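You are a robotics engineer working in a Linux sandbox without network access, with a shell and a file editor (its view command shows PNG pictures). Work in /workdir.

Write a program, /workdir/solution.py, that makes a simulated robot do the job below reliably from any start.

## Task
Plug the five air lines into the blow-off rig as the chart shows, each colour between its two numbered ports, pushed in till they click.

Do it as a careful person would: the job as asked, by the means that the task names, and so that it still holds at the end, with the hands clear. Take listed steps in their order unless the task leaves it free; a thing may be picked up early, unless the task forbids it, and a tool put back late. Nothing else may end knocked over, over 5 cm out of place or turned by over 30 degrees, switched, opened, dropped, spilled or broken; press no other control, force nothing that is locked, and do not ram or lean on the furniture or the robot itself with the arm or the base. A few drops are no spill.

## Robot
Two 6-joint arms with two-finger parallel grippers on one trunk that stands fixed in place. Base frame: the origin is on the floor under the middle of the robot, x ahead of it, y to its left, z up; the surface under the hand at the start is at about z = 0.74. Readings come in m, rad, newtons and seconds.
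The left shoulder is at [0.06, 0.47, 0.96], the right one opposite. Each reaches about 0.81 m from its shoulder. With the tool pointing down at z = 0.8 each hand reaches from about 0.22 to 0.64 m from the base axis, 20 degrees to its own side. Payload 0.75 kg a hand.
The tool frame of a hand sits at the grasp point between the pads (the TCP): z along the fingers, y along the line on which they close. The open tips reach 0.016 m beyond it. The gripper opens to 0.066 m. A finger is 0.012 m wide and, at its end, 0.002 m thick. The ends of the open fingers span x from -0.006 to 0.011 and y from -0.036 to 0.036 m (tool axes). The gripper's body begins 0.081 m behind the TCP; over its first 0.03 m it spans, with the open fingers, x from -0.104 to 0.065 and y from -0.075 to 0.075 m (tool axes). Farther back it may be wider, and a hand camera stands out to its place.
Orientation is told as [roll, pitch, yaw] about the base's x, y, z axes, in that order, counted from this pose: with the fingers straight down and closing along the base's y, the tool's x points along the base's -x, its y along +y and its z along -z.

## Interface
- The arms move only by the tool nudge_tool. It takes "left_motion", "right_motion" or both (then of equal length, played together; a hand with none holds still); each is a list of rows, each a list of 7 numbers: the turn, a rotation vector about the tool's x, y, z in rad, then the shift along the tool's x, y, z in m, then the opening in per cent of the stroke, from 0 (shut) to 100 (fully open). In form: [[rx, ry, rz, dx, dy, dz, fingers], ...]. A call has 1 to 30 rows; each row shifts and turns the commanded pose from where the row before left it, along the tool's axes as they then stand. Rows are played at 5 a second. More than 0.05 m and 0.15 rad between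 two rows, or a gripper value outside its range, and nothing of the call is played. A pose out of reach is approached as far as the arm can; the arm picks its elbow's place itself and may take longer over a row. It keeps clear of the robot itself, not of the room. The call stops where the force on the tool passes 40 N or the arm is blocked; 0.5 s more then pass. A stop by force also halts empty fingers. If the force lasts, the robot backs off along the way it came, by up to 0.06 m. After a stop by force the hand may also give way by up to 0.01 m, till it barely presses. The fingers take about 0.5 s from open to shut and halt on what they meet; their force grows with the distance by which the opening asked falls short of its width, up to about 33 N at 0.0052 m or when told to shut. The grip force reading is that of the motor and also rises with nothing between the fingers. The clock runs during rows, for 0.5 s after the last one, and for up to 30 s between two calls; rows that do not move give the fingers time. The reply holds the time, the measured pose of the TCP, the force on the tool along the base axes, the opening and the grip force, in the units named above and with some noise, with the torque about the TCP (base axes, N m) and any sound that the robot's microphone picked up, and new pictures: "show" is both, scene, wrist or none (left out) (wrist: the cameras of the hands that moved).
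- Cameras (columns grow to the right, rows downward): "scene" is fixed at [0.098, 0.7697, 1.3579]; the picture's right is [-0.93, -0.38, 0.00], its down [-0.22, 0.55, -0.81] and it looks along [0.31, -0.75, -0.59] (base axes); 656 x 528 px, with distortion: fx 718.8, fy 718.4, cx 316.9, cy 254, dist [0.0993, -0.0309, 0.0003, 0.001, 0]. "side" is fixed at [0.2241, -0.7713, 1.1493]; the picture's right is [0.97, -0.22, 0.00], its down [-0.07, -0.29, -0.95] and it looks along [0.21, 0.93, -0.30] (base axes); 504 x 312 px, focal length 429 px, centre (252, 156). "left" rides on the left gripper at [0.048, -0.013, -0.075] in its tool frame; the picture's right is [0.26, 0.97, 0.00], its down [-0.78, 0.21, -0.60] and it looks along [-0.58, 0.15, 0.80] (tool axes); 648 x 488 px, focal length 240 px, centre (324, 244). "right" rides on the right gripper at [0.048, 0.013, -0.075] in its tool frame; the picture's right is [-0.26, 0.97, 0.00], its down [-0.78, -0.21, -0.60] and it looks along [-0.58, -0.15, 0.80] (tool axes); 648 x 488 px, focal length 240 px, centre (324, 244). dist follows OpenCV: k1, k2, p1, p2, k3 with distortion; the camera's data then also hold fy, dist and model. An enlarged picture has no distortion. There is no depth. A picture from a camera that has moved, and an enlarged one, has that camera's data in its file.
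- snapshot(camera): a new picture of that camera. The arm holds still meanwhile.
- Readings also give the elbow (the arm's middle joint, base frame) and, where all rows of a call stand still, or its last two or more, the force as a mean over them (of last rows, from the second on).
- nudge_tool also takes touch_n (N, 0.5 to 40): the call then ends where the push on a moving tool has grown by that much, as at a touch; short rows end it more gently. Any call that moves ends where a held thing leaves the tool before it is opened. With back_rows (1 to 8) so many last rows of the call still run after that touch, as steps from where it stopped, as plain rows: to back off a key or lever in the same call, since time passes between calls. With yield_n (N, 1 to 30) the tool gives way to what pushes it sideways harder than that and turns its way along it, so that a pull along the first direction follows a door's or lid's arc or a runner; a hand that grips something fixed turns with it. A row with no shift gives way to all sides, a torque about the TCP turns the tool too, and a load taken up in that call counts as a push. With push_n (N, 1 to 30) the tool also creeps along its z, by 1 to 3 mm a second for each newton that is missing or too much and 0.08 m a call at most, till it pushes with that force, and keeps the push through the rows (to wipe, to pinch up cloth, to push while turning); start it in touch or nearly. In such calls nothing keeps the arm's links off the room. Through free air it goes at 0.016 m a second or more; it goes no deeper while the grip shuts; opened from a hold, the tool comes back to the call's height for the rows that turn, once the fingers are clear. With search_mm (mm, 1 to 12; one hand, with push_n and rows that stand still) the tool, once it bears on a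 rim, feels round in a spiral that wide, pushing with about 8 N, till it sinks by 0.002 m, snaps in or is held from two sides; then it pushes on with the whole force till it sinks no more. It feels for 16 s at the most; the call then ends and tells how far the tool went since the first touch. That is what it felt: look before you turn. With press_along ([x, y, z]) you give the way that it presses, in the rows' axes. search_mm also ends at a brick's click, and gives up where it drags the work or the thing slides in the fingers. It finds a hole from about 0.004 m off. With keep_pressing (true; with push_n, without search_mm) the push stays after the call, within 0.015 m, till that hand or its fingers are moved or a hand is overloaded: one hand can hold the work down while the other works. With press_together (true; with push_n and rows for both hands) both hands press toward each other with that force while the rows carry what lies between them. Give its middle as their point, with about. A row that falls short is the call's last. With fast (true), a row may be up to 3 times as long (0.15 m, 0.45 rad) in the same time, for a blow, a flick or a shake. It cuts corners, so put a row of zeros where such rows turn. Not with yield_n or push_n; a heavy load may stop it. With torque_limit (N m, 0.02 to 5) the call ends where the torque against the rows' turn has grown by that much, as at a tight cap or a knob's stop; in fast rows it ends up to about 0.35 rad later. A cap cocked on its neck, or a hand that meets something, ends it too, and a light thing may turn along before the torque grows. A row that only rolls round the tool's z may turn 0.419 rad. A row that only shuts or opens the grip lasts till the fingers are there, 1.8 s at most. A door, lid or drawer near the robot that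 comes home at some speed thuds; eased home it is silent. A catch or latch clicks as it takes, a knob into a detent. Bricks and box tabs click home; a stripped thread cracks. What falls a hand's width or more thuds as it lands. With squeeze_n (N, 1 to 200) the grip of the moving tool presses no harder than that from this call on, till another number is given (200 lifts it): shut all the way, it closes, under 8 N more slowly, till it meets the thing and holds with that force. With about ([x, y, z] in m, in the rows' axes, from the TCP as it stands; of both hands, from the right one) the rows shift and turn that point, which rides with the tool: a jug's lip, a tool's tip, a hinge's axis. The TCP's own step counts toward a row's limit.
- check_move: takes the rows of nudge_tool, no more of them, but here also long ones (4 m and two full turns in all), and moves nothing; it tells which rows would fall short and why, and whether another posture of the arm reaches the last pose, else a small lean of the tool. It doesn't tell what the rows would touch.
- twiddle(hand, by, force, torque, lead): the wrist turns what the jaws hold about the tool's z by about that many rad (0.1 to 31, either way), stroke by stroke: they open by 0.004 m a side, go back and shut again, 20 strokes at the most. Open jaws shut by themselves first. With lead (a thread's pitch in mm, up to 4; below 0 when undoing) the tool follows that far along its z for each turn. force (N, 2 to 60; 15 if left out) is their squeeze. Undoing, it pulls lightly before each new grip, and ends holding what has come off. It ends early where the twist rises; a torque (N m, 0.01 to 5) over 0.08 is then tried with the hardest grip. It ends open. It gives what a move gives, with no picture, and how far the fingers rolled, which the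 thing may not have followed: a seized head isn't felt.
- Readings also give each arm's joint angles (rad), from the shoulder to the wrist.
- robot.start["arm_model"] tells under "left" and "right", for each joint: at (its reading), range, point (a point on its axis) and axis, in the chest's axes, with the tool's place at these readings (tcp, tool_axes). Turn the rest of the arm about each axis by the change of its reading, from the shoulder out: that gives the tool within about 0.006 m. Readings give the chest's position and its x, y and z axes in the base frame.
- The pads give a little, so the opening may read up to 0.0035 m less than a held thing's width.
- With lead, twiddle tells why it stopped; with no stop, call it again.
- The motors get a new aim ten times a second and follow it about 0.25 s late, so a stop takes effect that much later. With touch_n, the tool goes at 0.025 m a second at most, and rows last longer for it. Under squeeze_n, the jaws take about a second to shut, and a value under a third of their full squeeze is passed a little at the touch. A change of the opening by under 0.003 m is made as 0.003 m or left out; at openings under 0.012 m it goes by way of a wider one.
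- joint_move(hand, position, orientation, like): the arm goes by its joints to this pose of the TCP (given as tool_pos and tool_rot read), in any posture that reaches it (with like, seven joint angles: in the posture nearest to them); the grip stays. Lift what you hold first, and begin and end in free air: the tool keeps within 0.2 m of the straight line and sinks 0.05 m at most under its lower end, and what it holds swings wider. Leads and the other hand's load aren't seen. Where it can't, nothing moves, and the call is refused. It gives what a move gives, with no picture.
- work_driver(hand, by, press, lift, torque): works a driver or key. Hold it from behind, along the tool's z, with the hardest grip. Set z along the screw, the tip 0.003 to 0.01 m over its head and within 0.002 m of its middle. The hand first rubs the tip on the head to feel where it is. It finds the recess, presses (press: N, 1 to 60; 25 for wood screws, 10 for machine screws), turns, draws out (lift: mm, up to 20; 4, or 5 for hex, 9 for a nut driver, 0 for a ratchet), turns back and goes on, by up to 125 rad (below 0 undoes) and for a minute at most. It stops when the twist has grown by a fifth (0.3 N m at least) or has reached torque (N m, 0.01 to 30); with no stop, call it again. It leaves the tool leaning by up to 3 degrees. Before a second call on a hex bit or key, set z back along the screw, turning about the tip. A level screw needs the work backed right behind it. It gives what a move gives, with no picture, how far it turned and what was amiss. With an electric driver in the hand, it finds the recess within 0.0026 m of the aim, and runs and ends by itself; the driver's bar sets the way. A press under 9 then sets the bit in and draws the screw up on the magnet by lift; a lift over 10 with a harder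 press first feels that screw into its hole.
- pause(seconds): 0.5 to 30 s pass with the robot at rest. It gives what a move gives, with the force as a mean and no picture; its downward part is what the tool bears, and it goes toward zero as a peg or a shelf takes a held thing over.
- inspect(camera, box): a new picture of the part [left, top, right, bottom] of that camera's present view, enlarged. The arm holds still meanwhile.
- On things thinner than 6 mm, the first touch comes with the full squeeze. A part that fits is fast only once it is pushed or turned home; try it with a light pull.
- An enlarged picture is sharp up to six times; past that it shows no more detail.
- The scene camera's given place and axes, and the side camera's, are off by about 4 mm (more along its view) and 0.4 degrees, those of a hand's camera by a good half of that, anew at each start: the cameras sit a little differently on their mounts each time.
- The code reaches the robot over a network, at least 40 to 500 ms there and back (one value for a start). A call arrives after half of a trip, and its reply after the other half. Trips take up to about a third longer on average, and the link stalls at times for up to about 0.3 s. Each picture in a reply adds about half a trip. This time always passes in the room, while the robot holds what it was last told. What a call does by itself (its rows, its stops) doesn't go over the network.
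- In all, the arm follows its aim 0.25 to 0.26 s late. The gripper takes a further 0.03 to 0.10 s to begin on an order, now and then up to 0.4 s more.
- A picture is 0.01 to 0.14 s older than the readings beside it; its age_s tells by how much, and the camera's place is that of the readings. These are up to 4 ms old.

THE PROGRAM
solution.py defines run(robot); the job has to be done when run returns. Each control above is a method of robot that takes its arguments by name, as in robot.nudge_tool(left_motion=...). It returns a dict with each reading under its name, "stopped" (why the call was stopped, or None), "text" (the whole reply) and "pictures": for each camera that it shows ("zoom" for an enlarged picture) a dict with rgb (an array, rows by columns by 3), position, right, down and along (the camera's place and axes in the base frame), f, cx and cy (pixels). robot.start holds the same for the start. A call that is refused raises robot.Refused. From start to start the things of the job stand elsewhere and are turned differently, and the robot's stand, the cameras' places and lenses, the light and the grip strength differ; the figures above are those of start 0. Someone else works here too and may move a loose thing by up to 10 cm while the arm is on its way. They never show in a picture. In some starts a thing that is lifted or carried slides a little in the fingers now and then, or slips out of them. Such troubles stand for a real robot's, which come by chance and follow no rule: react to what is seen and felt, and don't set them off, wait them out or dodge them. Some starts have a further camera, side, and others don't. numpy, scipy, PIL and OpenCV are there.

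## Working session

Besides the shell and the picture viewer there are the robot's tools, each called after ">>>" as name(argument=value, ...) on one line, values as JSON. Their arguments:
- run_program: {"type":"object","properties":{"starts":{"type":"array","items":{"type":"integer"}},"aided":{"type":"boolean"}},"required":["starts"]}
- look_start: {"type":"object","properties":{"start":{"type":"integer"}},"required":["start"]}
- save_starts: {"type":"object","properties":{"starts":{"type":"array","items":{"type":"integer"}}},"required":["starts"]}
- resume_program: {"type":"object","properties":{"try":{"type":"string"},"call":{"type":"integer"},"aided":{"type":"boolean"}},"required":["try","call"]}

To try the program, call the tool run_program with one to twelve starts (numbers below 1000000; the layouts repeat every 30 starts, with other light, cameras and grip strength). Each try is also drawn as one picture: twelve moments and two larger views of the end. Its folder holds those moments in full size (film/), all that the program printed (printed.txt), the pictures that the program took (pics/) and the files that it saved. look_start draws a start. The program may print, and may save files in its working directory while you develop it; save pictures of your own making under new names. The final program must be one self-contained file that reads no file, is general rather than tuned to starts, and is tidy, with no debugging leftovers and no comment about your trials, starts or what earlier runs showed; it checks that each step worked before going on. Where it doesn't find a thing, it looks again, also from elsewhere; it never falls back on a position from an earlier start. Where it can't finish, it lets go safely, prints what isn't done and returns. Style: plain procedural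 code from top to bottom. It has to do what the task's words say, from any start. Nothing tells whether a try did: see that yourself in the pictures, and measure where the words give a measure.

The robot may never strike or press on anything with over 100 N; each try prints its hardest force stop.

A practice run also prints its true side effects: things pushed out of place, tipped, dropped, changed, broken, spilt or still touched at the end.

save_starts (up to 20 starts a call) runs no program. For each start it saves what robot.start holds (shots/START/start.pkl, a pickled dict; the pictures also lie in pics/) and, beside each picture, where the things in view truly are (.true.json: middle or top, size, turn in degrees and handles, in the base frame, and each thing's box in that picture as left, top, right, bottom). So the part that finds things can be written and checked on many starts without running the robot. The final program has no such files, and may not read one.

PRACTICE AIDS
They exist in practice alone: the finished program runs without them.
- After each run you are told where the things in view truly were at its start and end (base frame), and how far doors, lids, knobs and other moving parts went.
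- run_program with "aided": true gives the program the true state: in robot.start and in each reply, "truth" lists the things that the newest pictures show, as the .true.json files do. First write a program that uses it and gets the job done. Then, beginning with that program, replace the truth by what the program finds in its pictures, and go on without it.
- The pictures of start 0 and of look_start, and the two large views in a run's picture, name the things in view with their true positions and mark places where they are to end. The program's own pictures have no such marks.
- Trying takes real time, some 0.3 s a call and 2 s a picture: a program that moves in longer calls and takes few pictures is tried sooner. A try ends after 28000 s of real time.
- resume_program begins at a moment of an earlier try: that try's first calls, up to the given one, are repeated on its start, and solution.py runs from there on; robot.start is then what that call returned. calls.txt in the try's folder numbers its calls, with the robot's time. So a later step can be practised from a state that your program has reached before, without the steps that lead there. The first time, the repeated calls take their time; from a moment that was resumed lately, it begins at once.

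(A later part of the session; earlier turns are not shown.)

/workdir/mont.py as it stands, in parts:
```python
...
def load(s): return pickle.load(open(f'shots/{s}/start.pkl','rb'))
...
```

View /workdir/v/scene0.png

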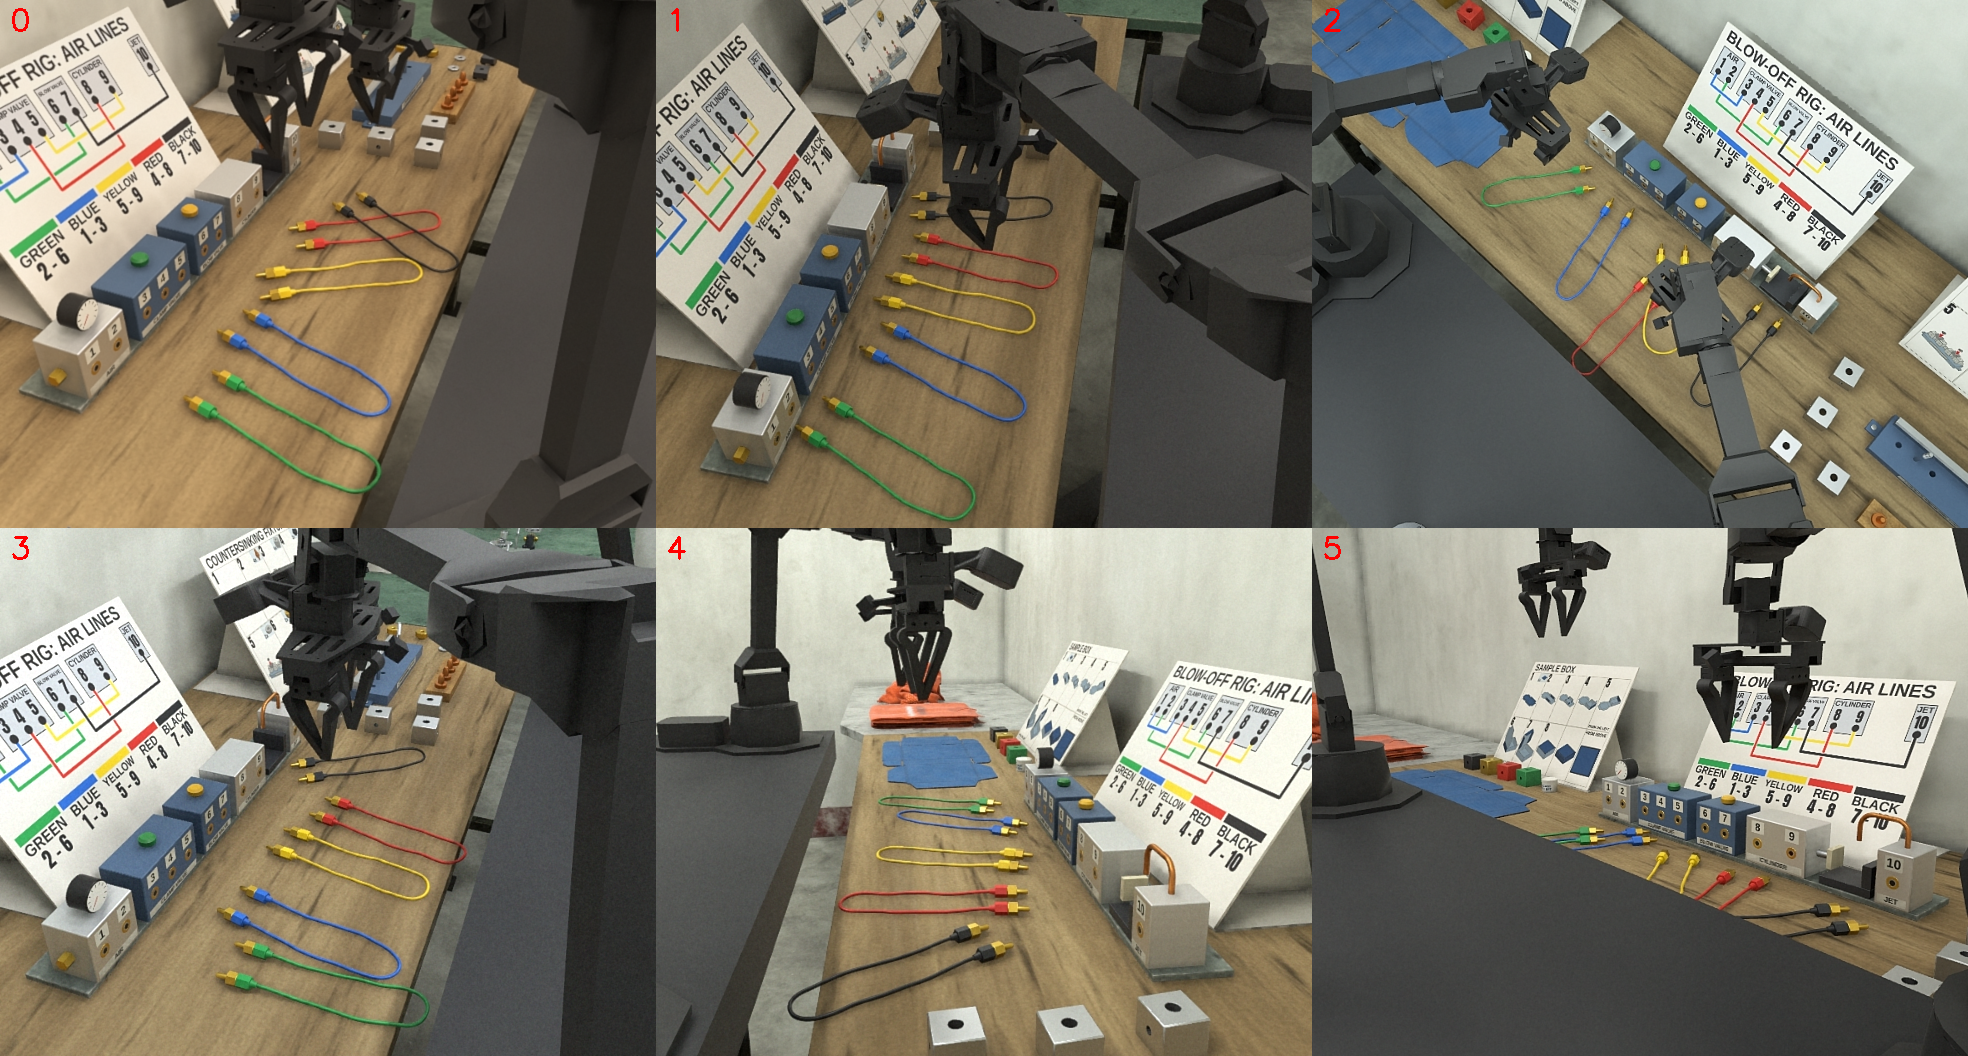

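View /workdir/v/scene1.png

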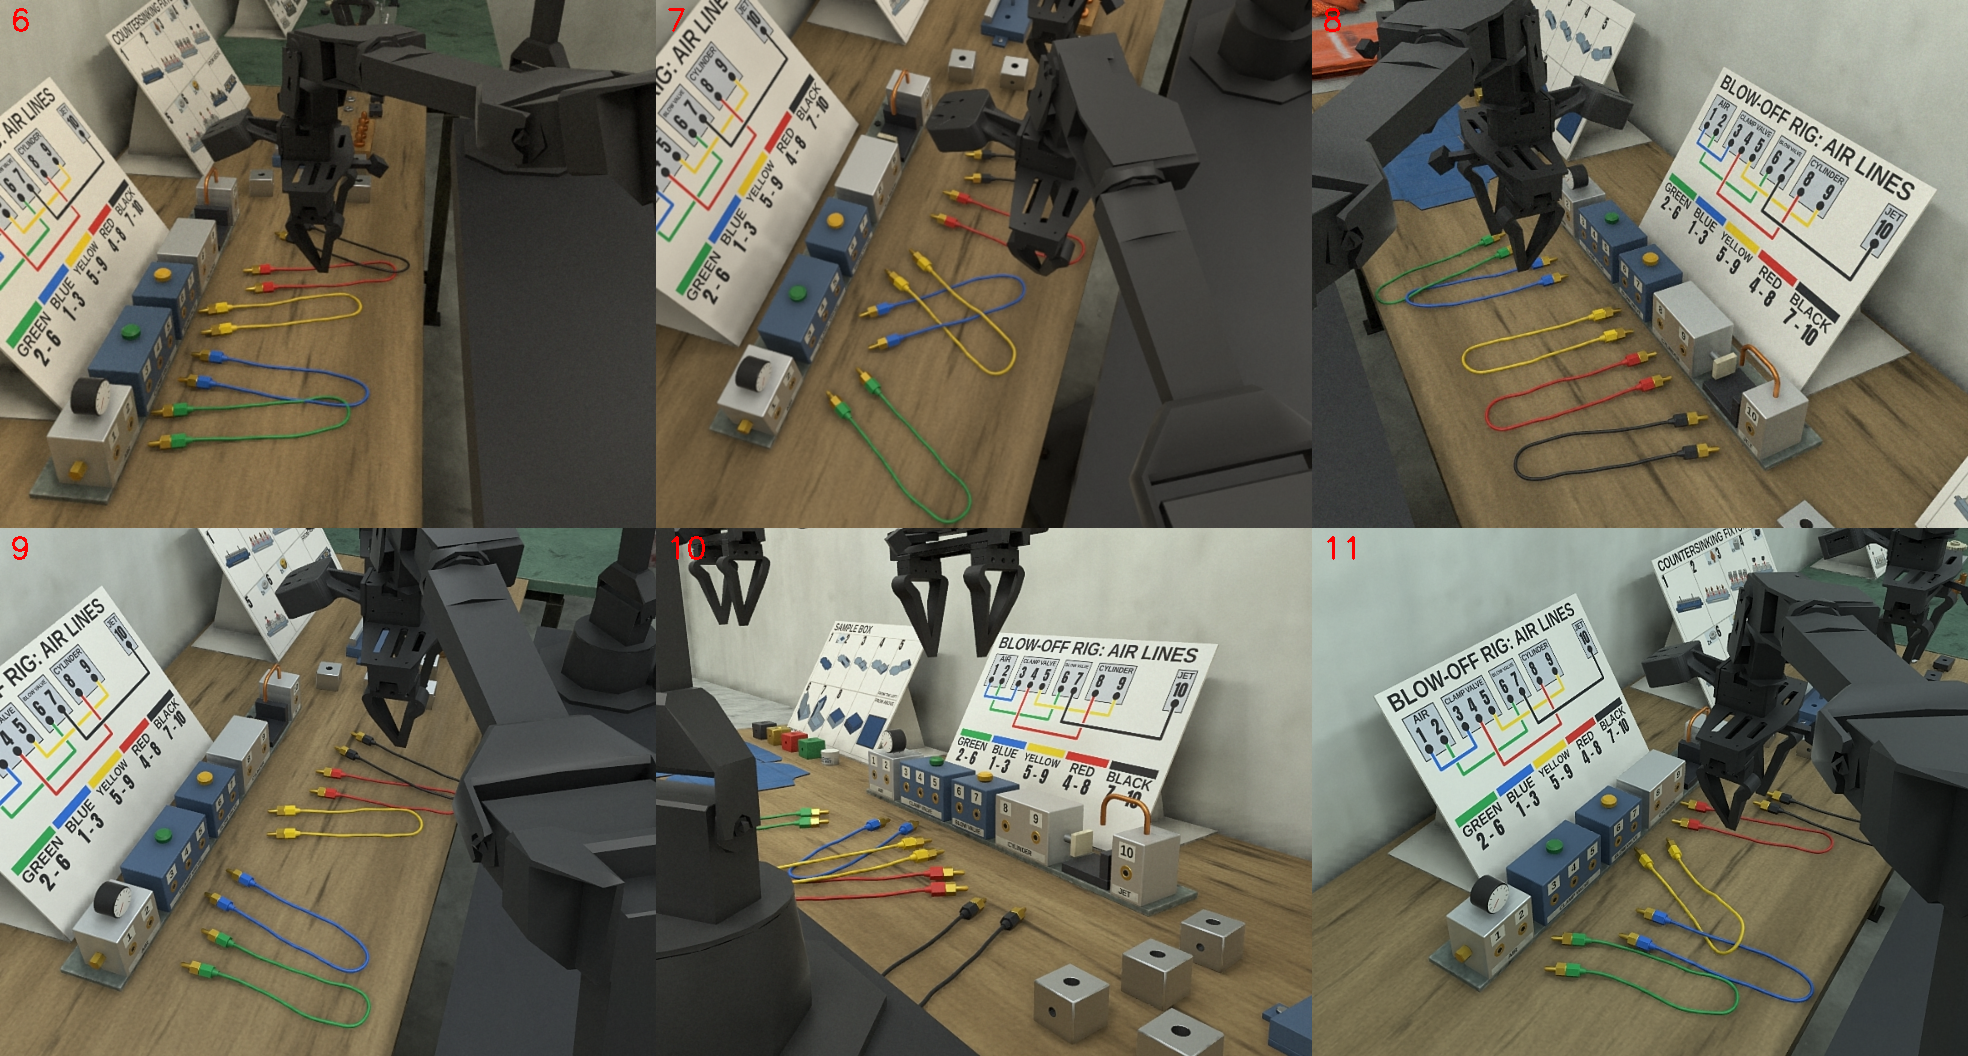

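View /workdir/v/scene2.png

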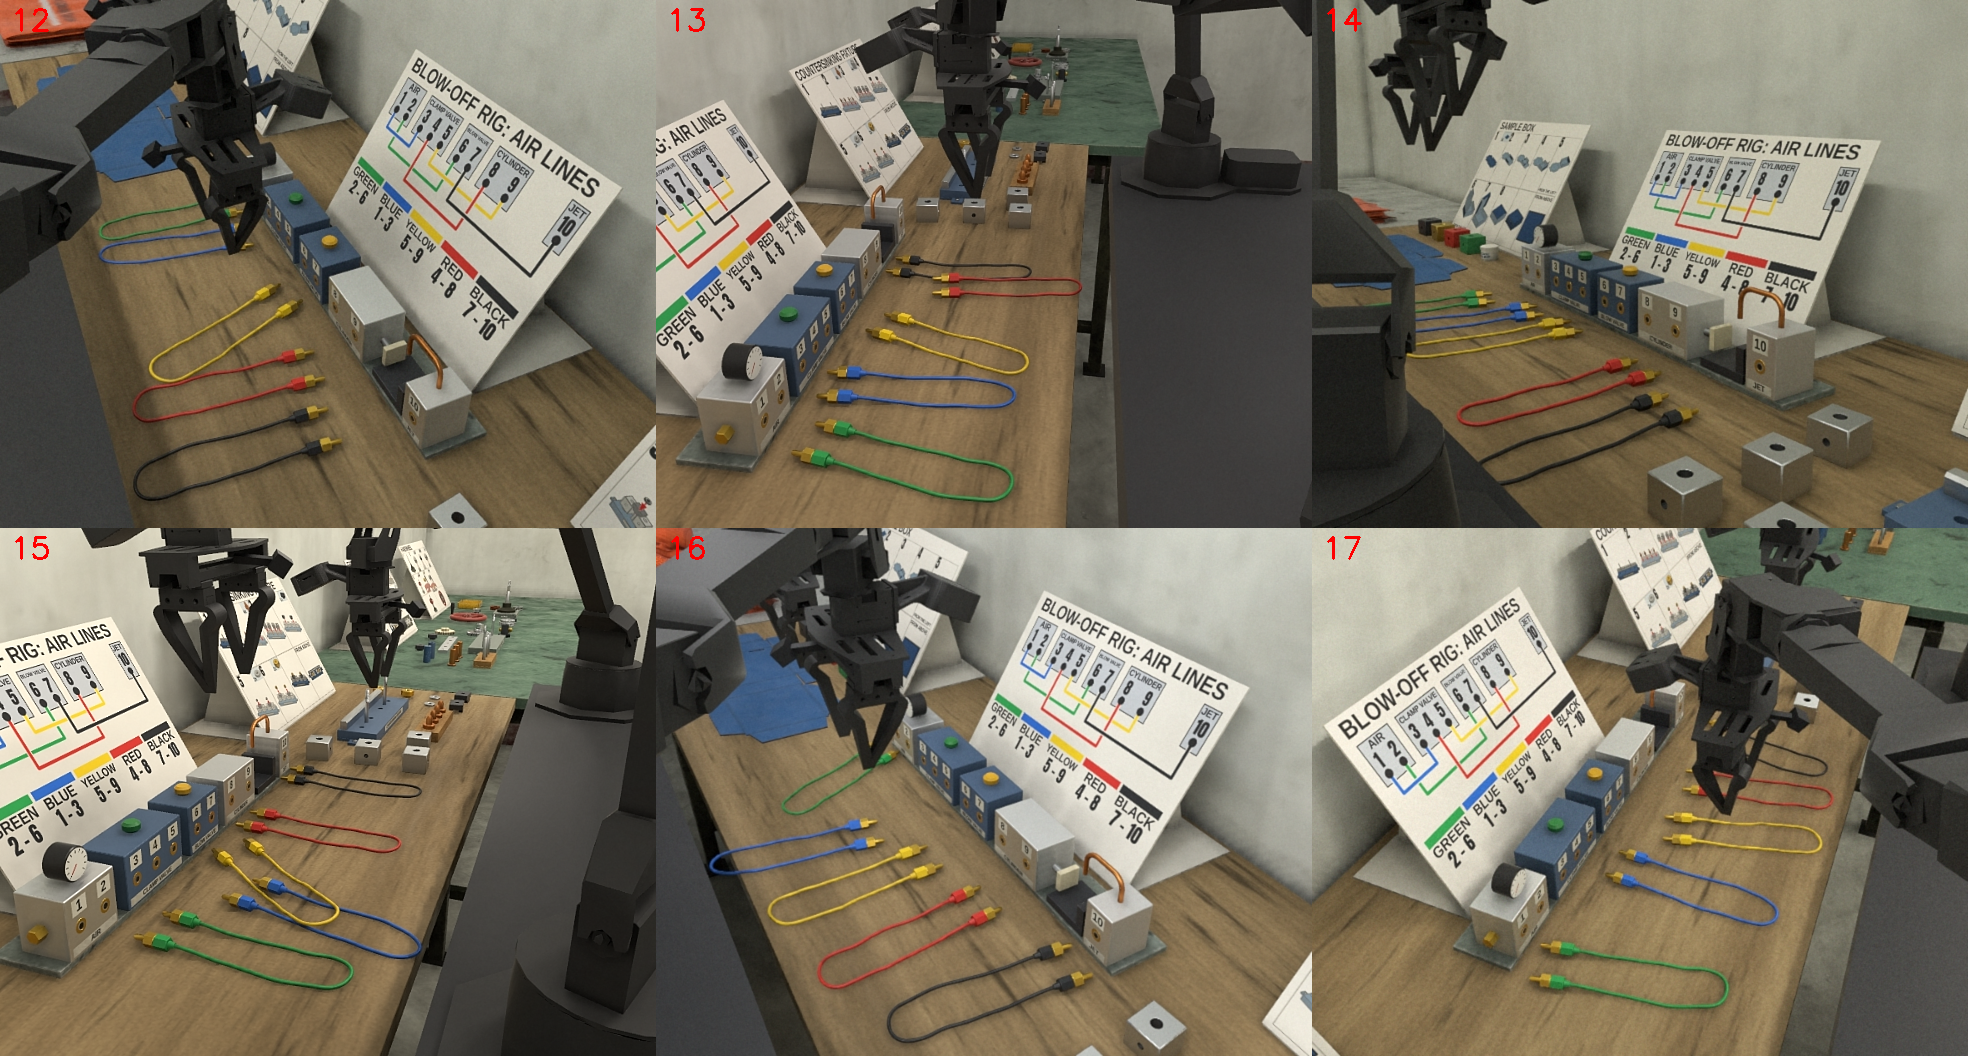

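View /workdir/v/scene3.png

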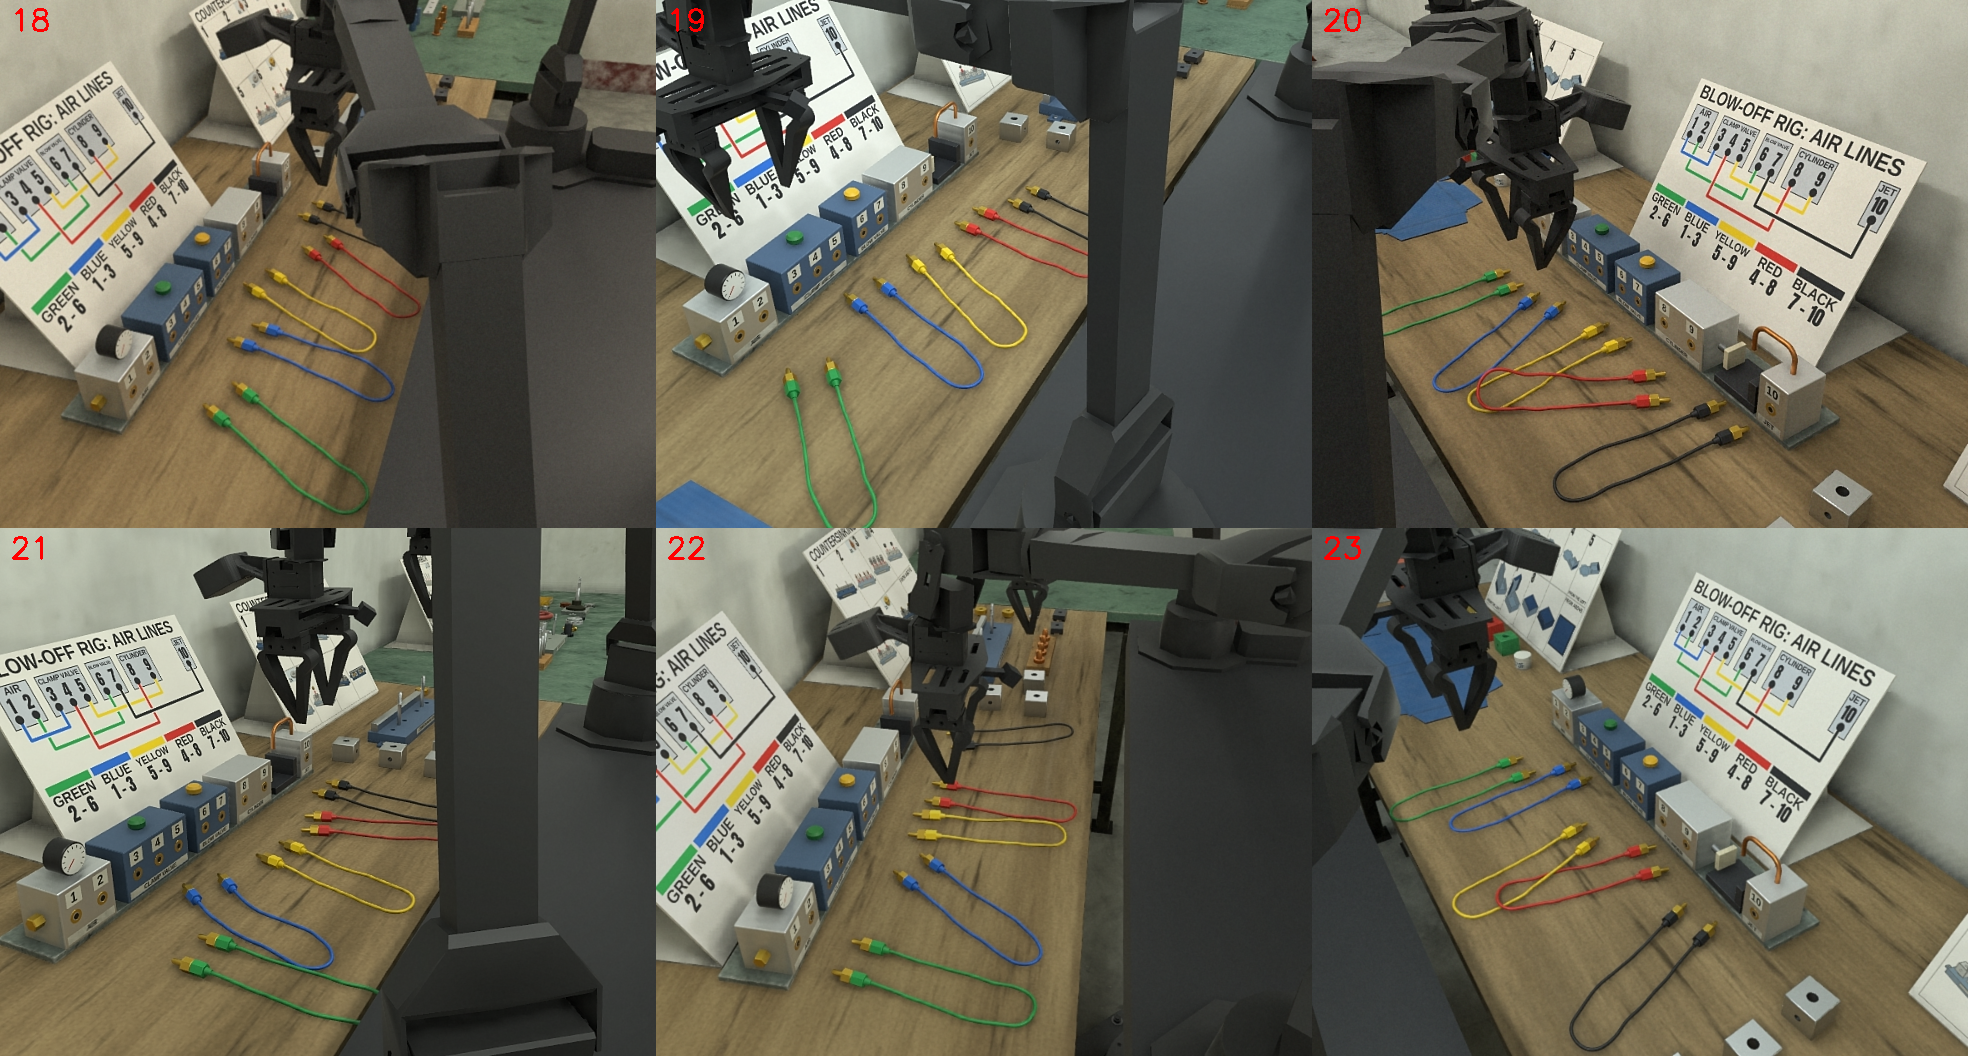

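View /workdir/v/scene4.png

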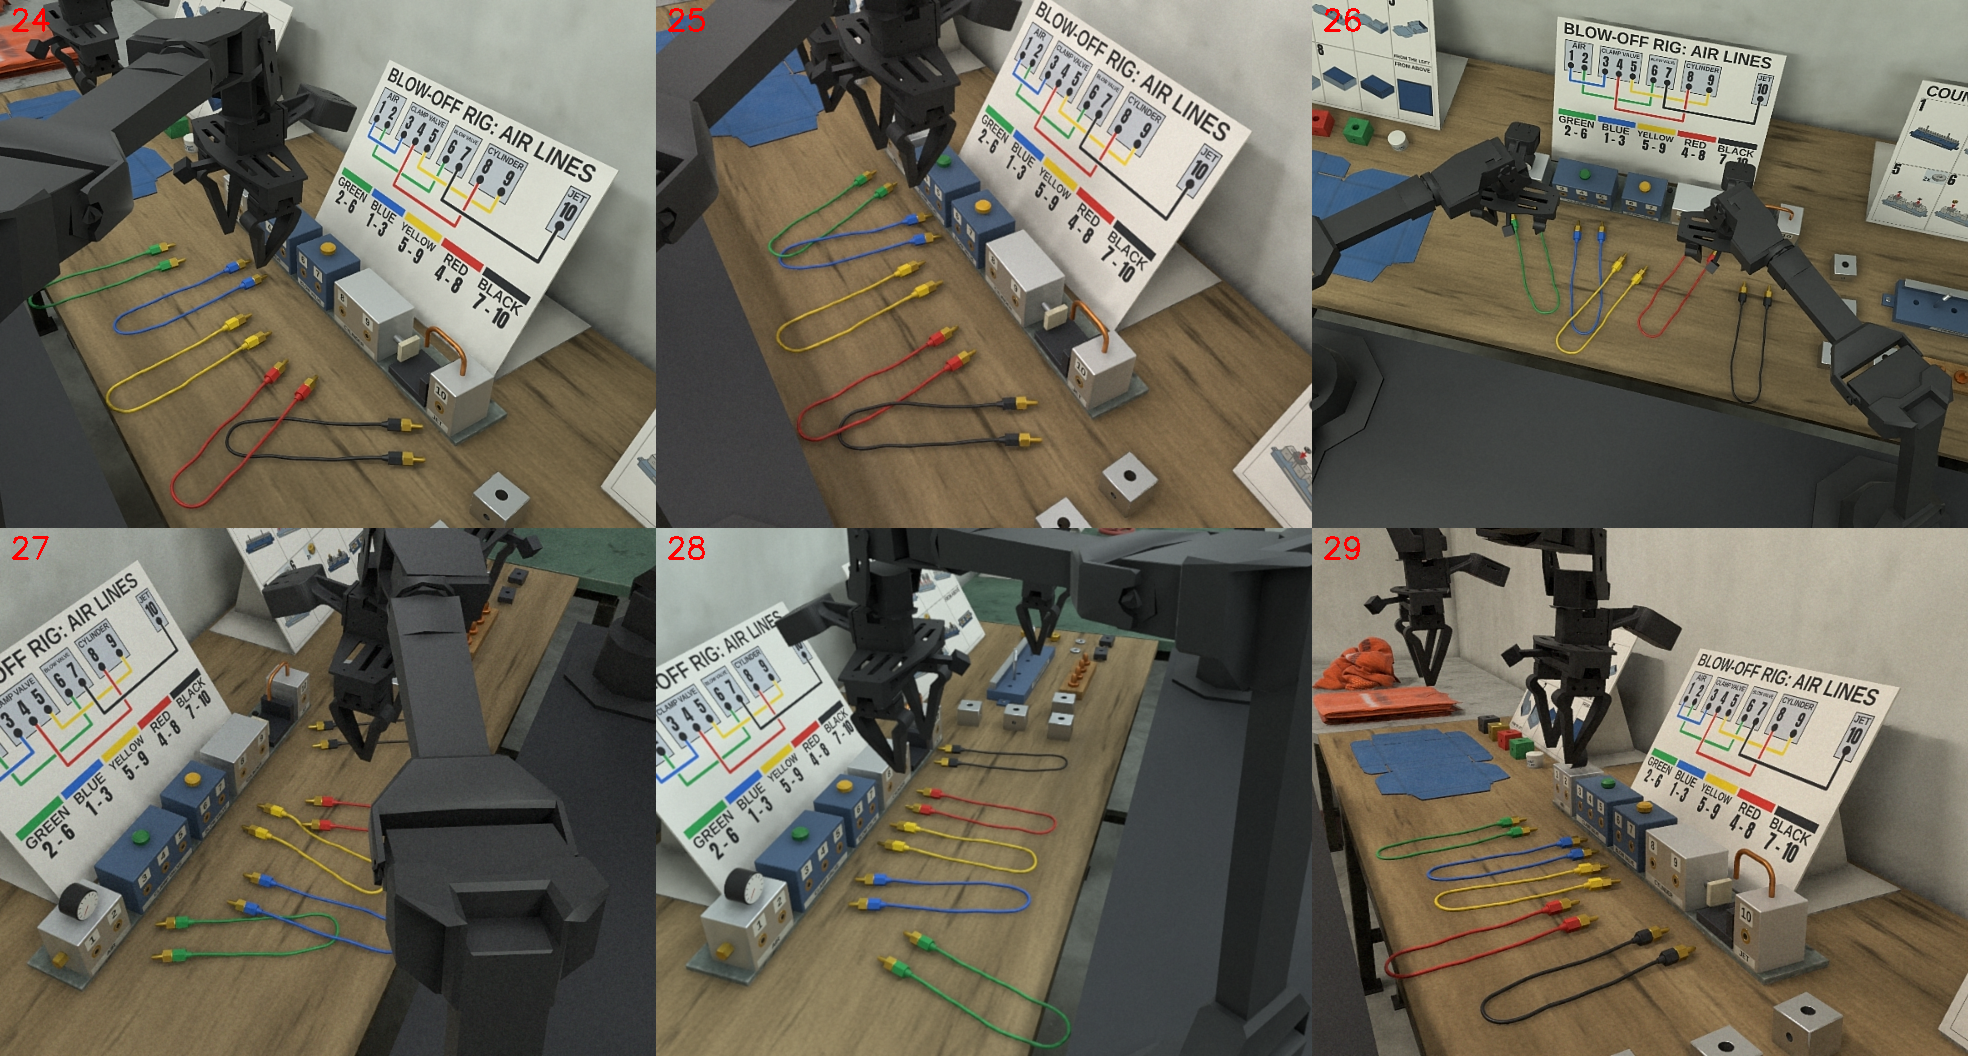

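```bash
cd /workdir; python3 - <<'E'
import json,collections
names=collections.Counter()
for s in range(30):
    T={}
    for c in ['scene','left','right','side']:
        j=json.load(open(f'shots/{s}/pics/000_{c}.true.json'))
        for t in j['things']:
            T[(t['name'],tuple(t['centre']))]=t
    for (n,c),t in T.items(): names[n]+=1
    print(s,' '.join(f"{n[:3]}({c[0]:.3f},{c[1]:.3f},{c[2]-.74:.3f},{t['yaw']-90:.0f})" for (n,c),t in sorted(T.items(),key=lambda kv:-kv[0][1][1]) if 'plug' in n))
print(names)
E
```

```text
0 gre(0.425,0.311,0.007,-12) gre(0.415,0.264,0.007,-12) blu(0.444,0.201,0.007,-14) blu(0.432,0.155,0.007,-14) yel(0.428,0.103,0.007,39) yel(0.453,0.063,0.007,35) red(0.429,-0.020,0.007,34) red(0.459,-0.059,0.007,37) bla(0.422,-0.127,0.007,-29) bla(0.398,-0.169,0.007,-31)
1 gre(0.518,0.250,0.007,-20) gre(0.502,0.205,0.007,-20) blu(0.484,0.119,0.007,-18) blu(0.469,0.073,0.007,-18) yel(0.493,0.025,0.007,-3) yel(0.491,-0.023,0.007,-3) red(0.478,-0.067,0.007,-4) red(0.475,-0.115,0.007,-4) bla(0.494,-0.167,0.007,12) bla(0.504,-0.214,0.007,12)
2 gre(0.491,0.323,0.007,-37) gre(0.463,0.285,0.007,-37) blu(0.467,0.221,0.007,13) blu(0.478,0.175,0.007,13) yel(0.465,0.072,0.007,39) red(0.396,0.058,0.007,1) yel(0.496,0.035,0.007,39) red(0.397,0.010,0.007,1) bla(0.503,-0.138,0.007,2) bla(0.505,-0.186,0.007,2)
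3 gre(0.404,0.241,0.007,2) gre(0.405,0.193,0.007,-2) blu(0.453,0.152,0.007,-11) blu(0.445,0.105,0.007,-10) yel(0.448,0.013,0.007,-7) yel(0.442,-0.034,0.007,-7) red(0.422,-0.083,0.007,-9) red(0.414,-0.130,0.007,-9) bla(0.478,-0.183,0.007,38) bla(0.508,-0.220,0.007,38)
4 gre(0.475,0.297,0.007,-26) gre(0.454,0.254,0.007,-26) blu(0.499,0.178,0.007,-32) blu(0.474,0.138,0.007,-32) yel(0.475,0.037,0.007,-20) yel(0.459,-0.008,0.007,-20) red(0.440,-0.088,0.007,-10) red(0.432,-0.135,0.007,-10) bla(0.378,-0.186,0.007,24) bla(0.398,-0.229,0.007,24)
5 gre(0.411,0.331,0.007,-34) gre(0.382,0.291,0.007,-32) blu(0.466,0.275,0.007,-28) blu(0.444,0.232,0.007,-28) yel(0.416,0.155,0.007,33) yel(0.443,0.115,0.007,33) red(0.425,0.036,0.007,14) red(0.441,-0.009,0.007,7) bla(0.432,-0.120,0.007,-33) bla(0.404,-0.161,0.007,-31)
6 gre(0.504,0.181,0.007,15) gre(0.516,0.135,0.007,15) blu(0.501,0.083,0.007,-3) blu(0.498,0.035,0.007,-4) yel(0.499,-0.019,0.007,20) yel(0.516,-0.064,0.007,20) red(0.461,-0.123,0.007,17) red(0.474,-0.169,0.007,13) bla(0.448,-0.272,0.007,-25) bla(0.428,-0.316,0.007,-26)
7 gre(0.485,0.239,0.007,-30) gre(0.462,0.197,0.007,-30) blu(0.460,0.138,0.007,37) blu(0.491,0.097,0.007,37) yel(0.481,0.042,0.007,-27) yel(0.460,0.001,0.007,-31) red(0.449,-0.078,0.007,-5) red(0.445,-0.125,0.007,-5) bla(0.423,-0.170,0.007,16) bla(0.436,-0.216,0.007,16)
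8 gre(0.424,0.283,0.007,12) gre(0.434,0.237,0.007,10) blu(0.471,0.184,0.007,-4) blu(0.469,0.136,0.007,-4) yel(0.503,0.027,0.007,-7) yel(0.497,-0.021,0.007,-7) red(0.503,-0.076,0.007,-6) red(0.497,-0.124,0.007,-6) bla(0.505,-0.196,0.007,-18) bla(0.489,-0.242,0.007,-18)
9 gre(0.468,0.211,0.007,3) gre(0.468,0.163,0.007,-8) blu(0.491,0.110,0.007,-13) blu(0.481,0.063,0.007,-13) yel(0.456,-0.033,0.007,21) yel(0.473,-0.078,0.007,21) red(0.428,-0.137,0.007,7) red(0.434,-0.185,0.007,7) bla(0.425,-0.243,0.007,-17) bla(0.411,-0.289,0.007,-17)
10 gre(0.412,0.141,0.007,-26) gre(0.391,0.098,0.007,-26) blu(0.465,0.035,0.007,15) blu(0.493,-0.006,0.007,27) yel(0.462,-0.068,0.007,-9) yel(0.450,-0.116,0.007,-5) red(0.432,-0.181,0.007,-32) red(0.407,-0.222,0.007,-32) bla(0.402,-0.280,0.007,23) bla(0.420,-0.324,0.007,23)
11 gre(0.480,0.238,0.007,29) gre(0.504,0.197,0.007,29) blu(0.436,0.152,0.007,10) blu(0.442,0.105,0.007,8) yel(0.515,0.017,0.007,-28) yel(0.491,-0.025,0.007,-39) red(0.502,-0.088,0.007,18) red(0.515,-0.134,0.007,15) bla(0.422,-0.197,0.007,5) bla(0.418,-0.232,0.007,4)
12 gre(0.453,0.297,0.007,-5) gre(0.449,0.250,0.007,-5) blu(0.442,0.206,0.007,-13) blu(0.431,0.159,0.007,-13) yel(0.434,0.041,0.007,19) yel(0.449,-0.005,0.007,19) red(0.421,-0.092,0.007,-8) red(0.415,-0.140,0.007,-8) bla(0.398,-0.186,0.007,-6) bla(0.393,-0.234,0.007,-6)
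13 gre(0.488,0.240,0.007,-8) gre(0.481,0.192,0.007,-8) blu(0.499,0.139,0.007,6) blu(0.504,0.091,0.007,6) yel(0.488,-0.002,0.007,-16) yel(0.474,-0.048,0.007,-16) red(0.420,-0.133,0.007,12) red(0.430,-0.180,0.007,12) bla(0.511,-0.188,0.007,-4) bla(0.508,-0.236,0.007,-4)
14 gre(0.456,0.290,0.007,-18) gre(0.441,0.245,0.007,-18) blu(0.483,0.184,0.007,-17) blu(0.469,0.138,0.007,-17) yel(0.486,0.085,0.007,-11) yel(0.477,0.038,0.007,-11) red(0.472,-0.103,0.007,-1) red(0.472,-0.151,0.007,-1) bla(0.439,-0.207,0.007,2) bla(0.441,-0.255,0.007,2)
15 gre(0.487,0.338,0.007,-2) gre(0.482,0.290,0.007,-5) blu(0.436,0.236,0.007,-9) blu(0.419,0.189,0.007,-12) yel(0.507,0.142,0.007,-35) yel(0.481,0.101,0.007,-35) red(0.508,0.046,0.007,0) red(0.508,-0.002,0.007,0) bla(0.517,-0.147,0.007,1) bla(0.519,-0.195,0.007,1)
16 gre(0.500,0.312,0.007,23) gre(0.519,0.268,0.007,23) blu(0.403,0.111,0.007,-11) blu(0.394,0.064,0.007,-11) yel(0.440,0.016,0.007,0) yel(0.440,-0.032,0.007,0) red(0.463,-0.098,0.007,3) red(0.466,-0.146,0.007,3) bla(0.505,-0.235,0.007,-8) bla(0.499,-0.282,0.007,-8)
17 gre(0.492,0.261,0.007,14) gre(0.503,0.214,0.007,14) blu(0.480,0.079,0.007,1) blu(0.481,0.031,0.007,1) yel(0.435,-0.027,0.007,18) yel(0.450,-0.073,0.007,18) red(0.448,-0.145,0.007,13) red(0.459,-0.191,0.007,13) bla(0.482,-0.288,0.007,-9) bla(0.475,-0.335,0.007,-9)
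18 gre(0.396,0.158,0.007,-24) gre(0.376,0.114,0.007,-24) blu(0.413,0.035,0.007,-5) blu(0.392,-0.003,0.007,-5) yel(0.442,-0.077,0.007,-24) yel(0.422,-0.120,0.007,-25) red(0.388,-0.195,0.007,-32) red(0.363,-0.236,0.007,-32) bla(0.423,-0.292,0.007,-13) bla(0.412,-0.338,0.007,-13)
19 gre(0.464,0.387,0.007,-39) gre(0.434,0.350,0.007,-39) blu(0.486,0.237,0.007,-17) blu(0.472,0.191,0.007,-17) yel(0.464,0.128,0.007,-25) yel(0.443,0.085,0.007,-25) red(0.443,0.016,0.007,-5) red(0.439,-0.032,0.007,-5) bla(0.402,-0.077,0.007,-9) bla(0.394,-0.124,0.007,-9)
20 gre(0.428,0.229,0.007,-1) gre(0.428,0.181,0.007,0) blu(0.439,0.135,0.007,25) blu(0.459,0.091,0.007,25) yel(0.480,0.016,0.007,6) yel(0.487,-0.029,0.007,-2) red(0.483,-0.105,0.007,-25) red(0.459,-0.147,0.007,-28) bla(0.509,-0.197,0.007,-7) bla(0.503,-0.244,0.007,-7)
21 gre(0.405,0.262,0.007,1) gre(0.406,0.214,0.007,1) blu(0.492,0.146,0.007,-31) blu(0.467,0.104,0.007,-31) yel(0.446,0.029,0.007,-11) yel(0.437,-0.018,0.007,-11) red(0.429,-0.079,0.007,21) red(0.446,-0.124,0.007,21) bla(0.476,-0.203,0.007,-2) bla(0.474,-0.251,0.007,-2)
22 gre(0.478,0.339,0.007,-9) gre(0.471,0.292,0.007,-9) blu(0.461,0.174,0.007,-34) blu(0.434,0.134,0.007,-34) yel(0.459,0.078,0.007,6) yel(0.464,0.030,0.007,6) red(0.456,-0.005,0.007,-1) red(0.455,-0.053,0.007,-1) bla(0.451,-0.176,0.007,22) bla(0.469,-0.221,0.007,22)
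23 gre(0.428,0.233,0.007,2) gre(0.429,0.185,0.007,2) blu(0.497,0.168,0.007,6) blu(0.501,0.121,0.007,6) yel(0.441,0.021,0.007,11) yel(0.441,-0.019,0.007,19) red(0.501,-0.067,0.007,-10) red(0.491,-0.114,0.007,-11) bla(0.476,-0.192,0.007,19) bla(0.491,-0.237,0.007,19)
24 gre(0.403,0.207,0.007,-4) gre(0.400,0.159,0.007,-4) blu(0.486,0.098,0.007,3) blu(0.489,0.050,0.007,3) yel(0.426,-0.018,0.007,7) yel(0.432,-0.066,0.007,7) red(0.425,-0.132,0.007,24) red(0.443,-0.178,0.007,25) bla(0.508,-0.291,0.007,-36) bla(0.479,-0.330,0.007,-36)
25 gre(0.434,0.155,0.007,21) gre(0.451,0.110,0.007,20) blu(0.466,0.023,0.007,-7) blu(0.457,-0.024,0.007,-12) yel(0.410,-0.069,0.007,5) yel(0.414,-0.117,0.007,5) red(0.395,-0.202,0.007,9) red(0.396,-0.247,0.007,9) bla(0.426,-0.337,0.007,-25) bla(0.404,-0.380,0.007,-28)
26 gre(0.477,0.269,0.007,28) gre(0.500,0.226,0.007,28) blu(0.483,0.137,0.007,10) blu(0.492,0.089,0.007,11) yel(0.437,0.039,0.007,-21) yel(0.420,-0.006,0.007,-25) red(0.512,-0.095,0.007,-21) red(0.495,-0.140,0.007,-21) bla(0.431,-0.208,0.007,3) bla(0.433,-0.256,0.007,3)
27 gre(0.475,0.232,0.007,30) gre(0.499,0.190,0.007,30) blu(0.431,0.129,0.007,6) blu(0.435,0.081,0.007,6) yel(0.482,0.008,0.007,1) yel(0.483,-0.040,0.007,2) red(0.407,-0.043,0.007,21) red(0.424,-0.088,0.007,21) bla(0.473,-0.209,0.007,34) bla(0.500,-0.248,0.007,34)
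28 gre(0.397,0.291,0.007,-15) gre(0.385,0.245,0.007,-15) blu(0.474,0.208,0.007,17) blu(0.488,0.162,0.007,17) yel(0.494,0.085,0.007,3) yel(0.497,0.037,0.007,3) red(0.493,-0.014,0.007,2) red(0.495,-0.062,0.007,2) bla(0.503,-0.161,0.007,13) bla(0.514,-0.208,0.007,13)
29 gre(0.451,0.246,0.007,2) gre(0.452,0.198,0.007,2) blu(0.505,0.124,0.007,-2) blu(0.503,0.076,0.007,-2) yel(0.494,0.024,0.007,-7) yel(0.488,-0.024,0.007,-7) red(0.418,-0.060,0.007,5) red(0.422,-0.108,0.007,5) bla(0.483,-0.169,0.007,7) bla(0.489,-0.216,0.007,7)
Counter({'green air plug': 60, 'blue air plug': 60, 'yellow air plug': 60, 'red air plug': 60, 'black air plug': 60, 'green air line': 30, 'blue air line': 30, 'yellow air line': 30, 'red air line': 30, 'black air line': 30, 'bored steel block': 29, 'air line chart': 1})
```

```bash
cd /workdir; cat > lib.py <<'E'
import pickle, numpy as np, cv2, json
from scipy.spatial.transform import Rotation as Rot
np.set_printoptions(precision=4,suppress=True,linewidth=170)
def load(s): return pickle.load(open(f'shots/{s}/start.pkl','rb'))
def camR(p):
    R=np.array([p['right'],p['down'],p['along']],float).T
    u,_,v=np.linalg.svd(R); return u@v
def ray(p,uv):
    uv=np.array(uv,float).reshape(-1,2)
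    K=np.array([[p['f'],0,p['cx']],[0,p.get('fy',p['f']),p['cy']],[0,0,1]])
    n=cv2.undistortPoints(uv.reshape(-1,1,2),K,np.array(p.get('dist',np.zeros(5)),float)).reshape(-1,2)
    return np.c_[n,np.ones(len(n))]@camR(p).T
def onz(p,uv,z):
    r=ray(p,uv); o=np.array(p['position']); return o+r*((z-o[2])/r[:,2])[:,None]
def proj(p,X):
    X=(np.array(X,float).reshape(-1,3)-p['position'])@camR(p)
    K=np.array([[p['f'],0,p['cx']],[0,p.get('fy',p['f']),p['cy']],[0,0,1]])
    return cv2.projectPoints(X,np.zeros(3),np.zeros(3),K,np.array(p.get('dist',np.zeros(5)),float))[0].reshape(-1,2)
E
python3 - <<'E'
from lib import *
d=load(0); p=d['pictures']['scene']
print(onz(p,[(93,371),(116,345),(146,318),(166,298),(181,283)],0.772))
print(onz(p,[(84,412),(20,390)],0.74))
print(onz(p,[(140,260),(189,211)],0.81))
d=load(10); p=d['pictures']['scene']
im=p['rgb'][60:420,190:560,::-1]
cv2.imwrite('v/a.png',cv2.resize(im,None,fx=3,fy=3,interpolation=cv2.INTER_CUBIC))
E
```

```text
[[0.5495 0.3282 0.772 ]
 [0.5506 0.2836 0.772 ]
 [0.5449 0.23   0.772 ]
 [0.5429 0.1879 0.772 ]
 [0.5413 0.1542 0.772 ]]
[[0.5447 0.3597 0.74  ]
 [0.6321 0.3589 0.74  ]]
[[0.5849 0.1729 0.81  ]
 [0.5865 0.0491 0.81  ]]
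```

View /workdir/v/a.png

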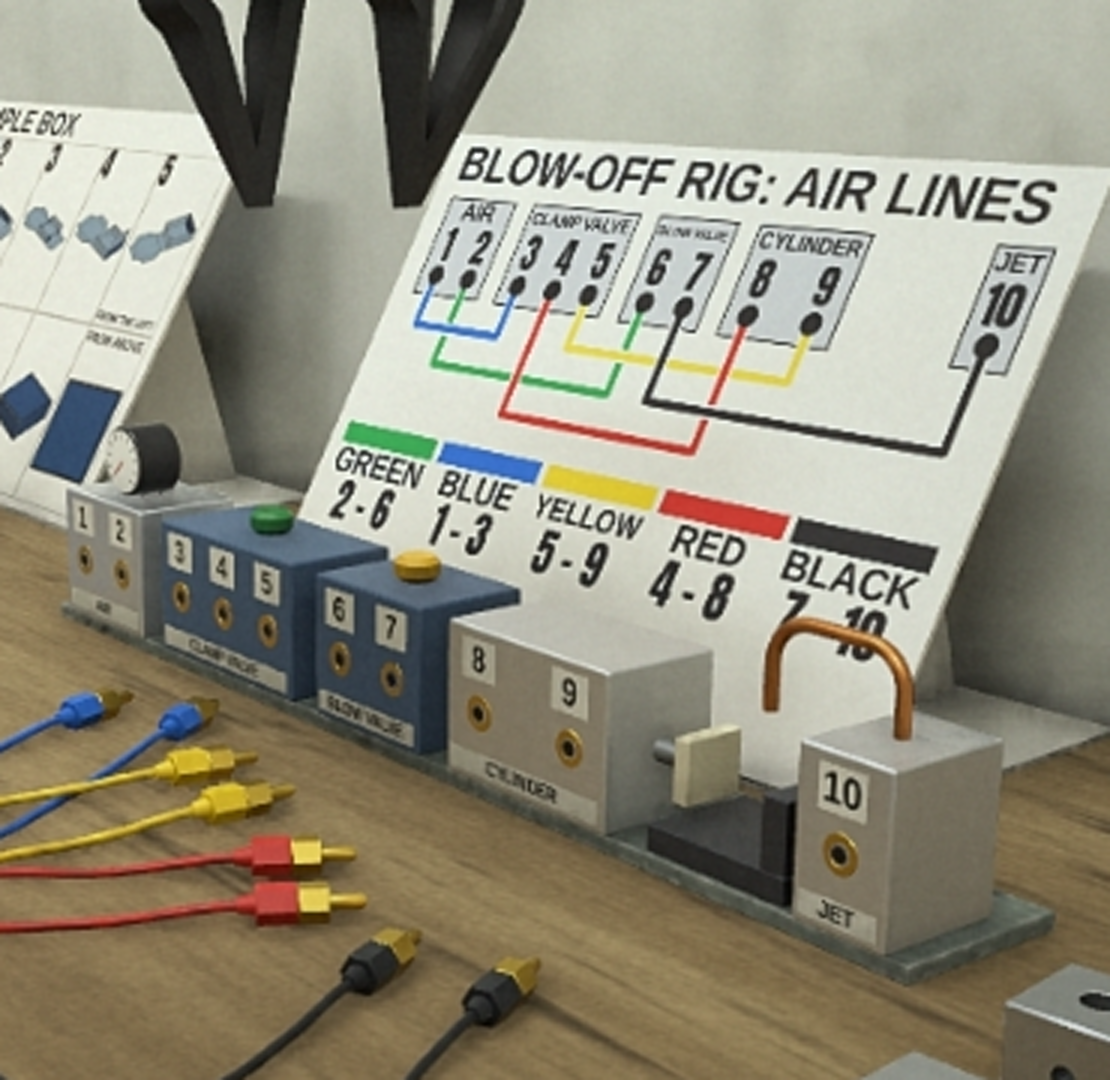

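```bash
cd /workdir; cat > base.py <<'E'
import pickle, time
import numpy as np, cv2
from scipy.spatial.transform import Rotation as Rot
np.set_printoptions(precision=4,suppress=True,linewidth=170)
R0=np.diag([-1.,1,-1])
def pose(r,h):
    T=np.eye(4); T[:3,:3]=Rot.from_euler('xyz',r[h+'_tool_rot']).as_matrix()@R0; T[:3,3]=r[h+'_tool_pos']; return T
def mk(p,tilt=0,yaw=0,roll=0):
    T=np.eye(4); T[:3,:3]=Rot.from_euler('yxz',[-tilt,roll,yaw],degrees=True).as_matrix()@R0; T[:3,3]=p; return T
def rows_to(A,B,g,step=0.025,turn=0.1):
    rv=Rot.from_matrix(A[:3,:3].T@B[:3,:3]).as_rotvec(); d=B[:3,3]-A[:3,3]
    n=max(1,int(np.ceil(max(np.linalg.norm(d)/step,np.linalg.norm(rv)/turn))))
    rows=[]; R=A[:3,:3]
    for i in range(n):
        rows.append([*(rv/n),*(R.T@d/n),g]); R=R@Rot.from_rotvec(rv/n).as_matrix()
    return [[float(x) for x in r] for r in rows]
LOG=[]
def keep(tag,r):
    LOG.append((tag,r)); return r
def dump(): pickle.dump(LOG,open('log.pkl','wb'))
def err(T,M): return (M[:3,3]-T[:3,3])*1000, np.degrees(Rot.from_matrix(M[:3,:3]@T[:3,:3].T).as_rotvec())
E
cat base.py > solution.py; cat >> solution.py <<'E'
def run(robot):
    r=robot.start
    C={h:pose(r,h) for h in ('left','right')}
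    def go(h,T,g=100,show='none',**k):
        rows=rows_to(C[h],T,g,**k)
        r=robot.nudge_tool(**{h+'_motion':rows},show=show); C[h]=T
        print(h,T[:3,3],*err(T,pose(r,h)),r['stopped'],r[h+'_wrist_force'],r['time'])
        return r
    for i in range(3):
        r=robot.nudge_tool(left_motion=[[0,0,0,0,0,0,100]]*2); print(r['left_tool_pos'],r['left_tool_rot'])
    print(r['text']); print(r.keys())
    go('right',mk([0.35,-0.3,0.97],20))
    go('left',mk([0.42,0.25,0.9],30))
    for h,ys in (('left',(0.30,0.2,0.1)),('right',(-0.25,-0.12,-0.03))):
        if h=='right':
            go('left',mk([0.42,0.3,0.95],30)); go('right',mk([0.42,-0.25,0.9],30))
        for y in ys:
            r=keep('view',go(h,mk([0.47,y,0.815],38),show='both'))
            for i in range(2):
                r=robot.nudge_tool(**{h+'_motion':[[0,0,0,0,0,0,100]]*2}); print(*err(C[h],pose(r,h)))
            r=keep('zoom',robot.inspect(camera=h,box=[200,100,450,288]))
            print({k:(v if k!='rgb' else v.shape) for k,v in r['pictures']['zoom'].items()})
    print(r['text'])
    r=robot.check_move(right_motion=rows_to(C['right'],mk([0.55,0.1,0.8],30),100,step=0.05)); print(r)
    dump()
E
```

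```text
(no output)
```

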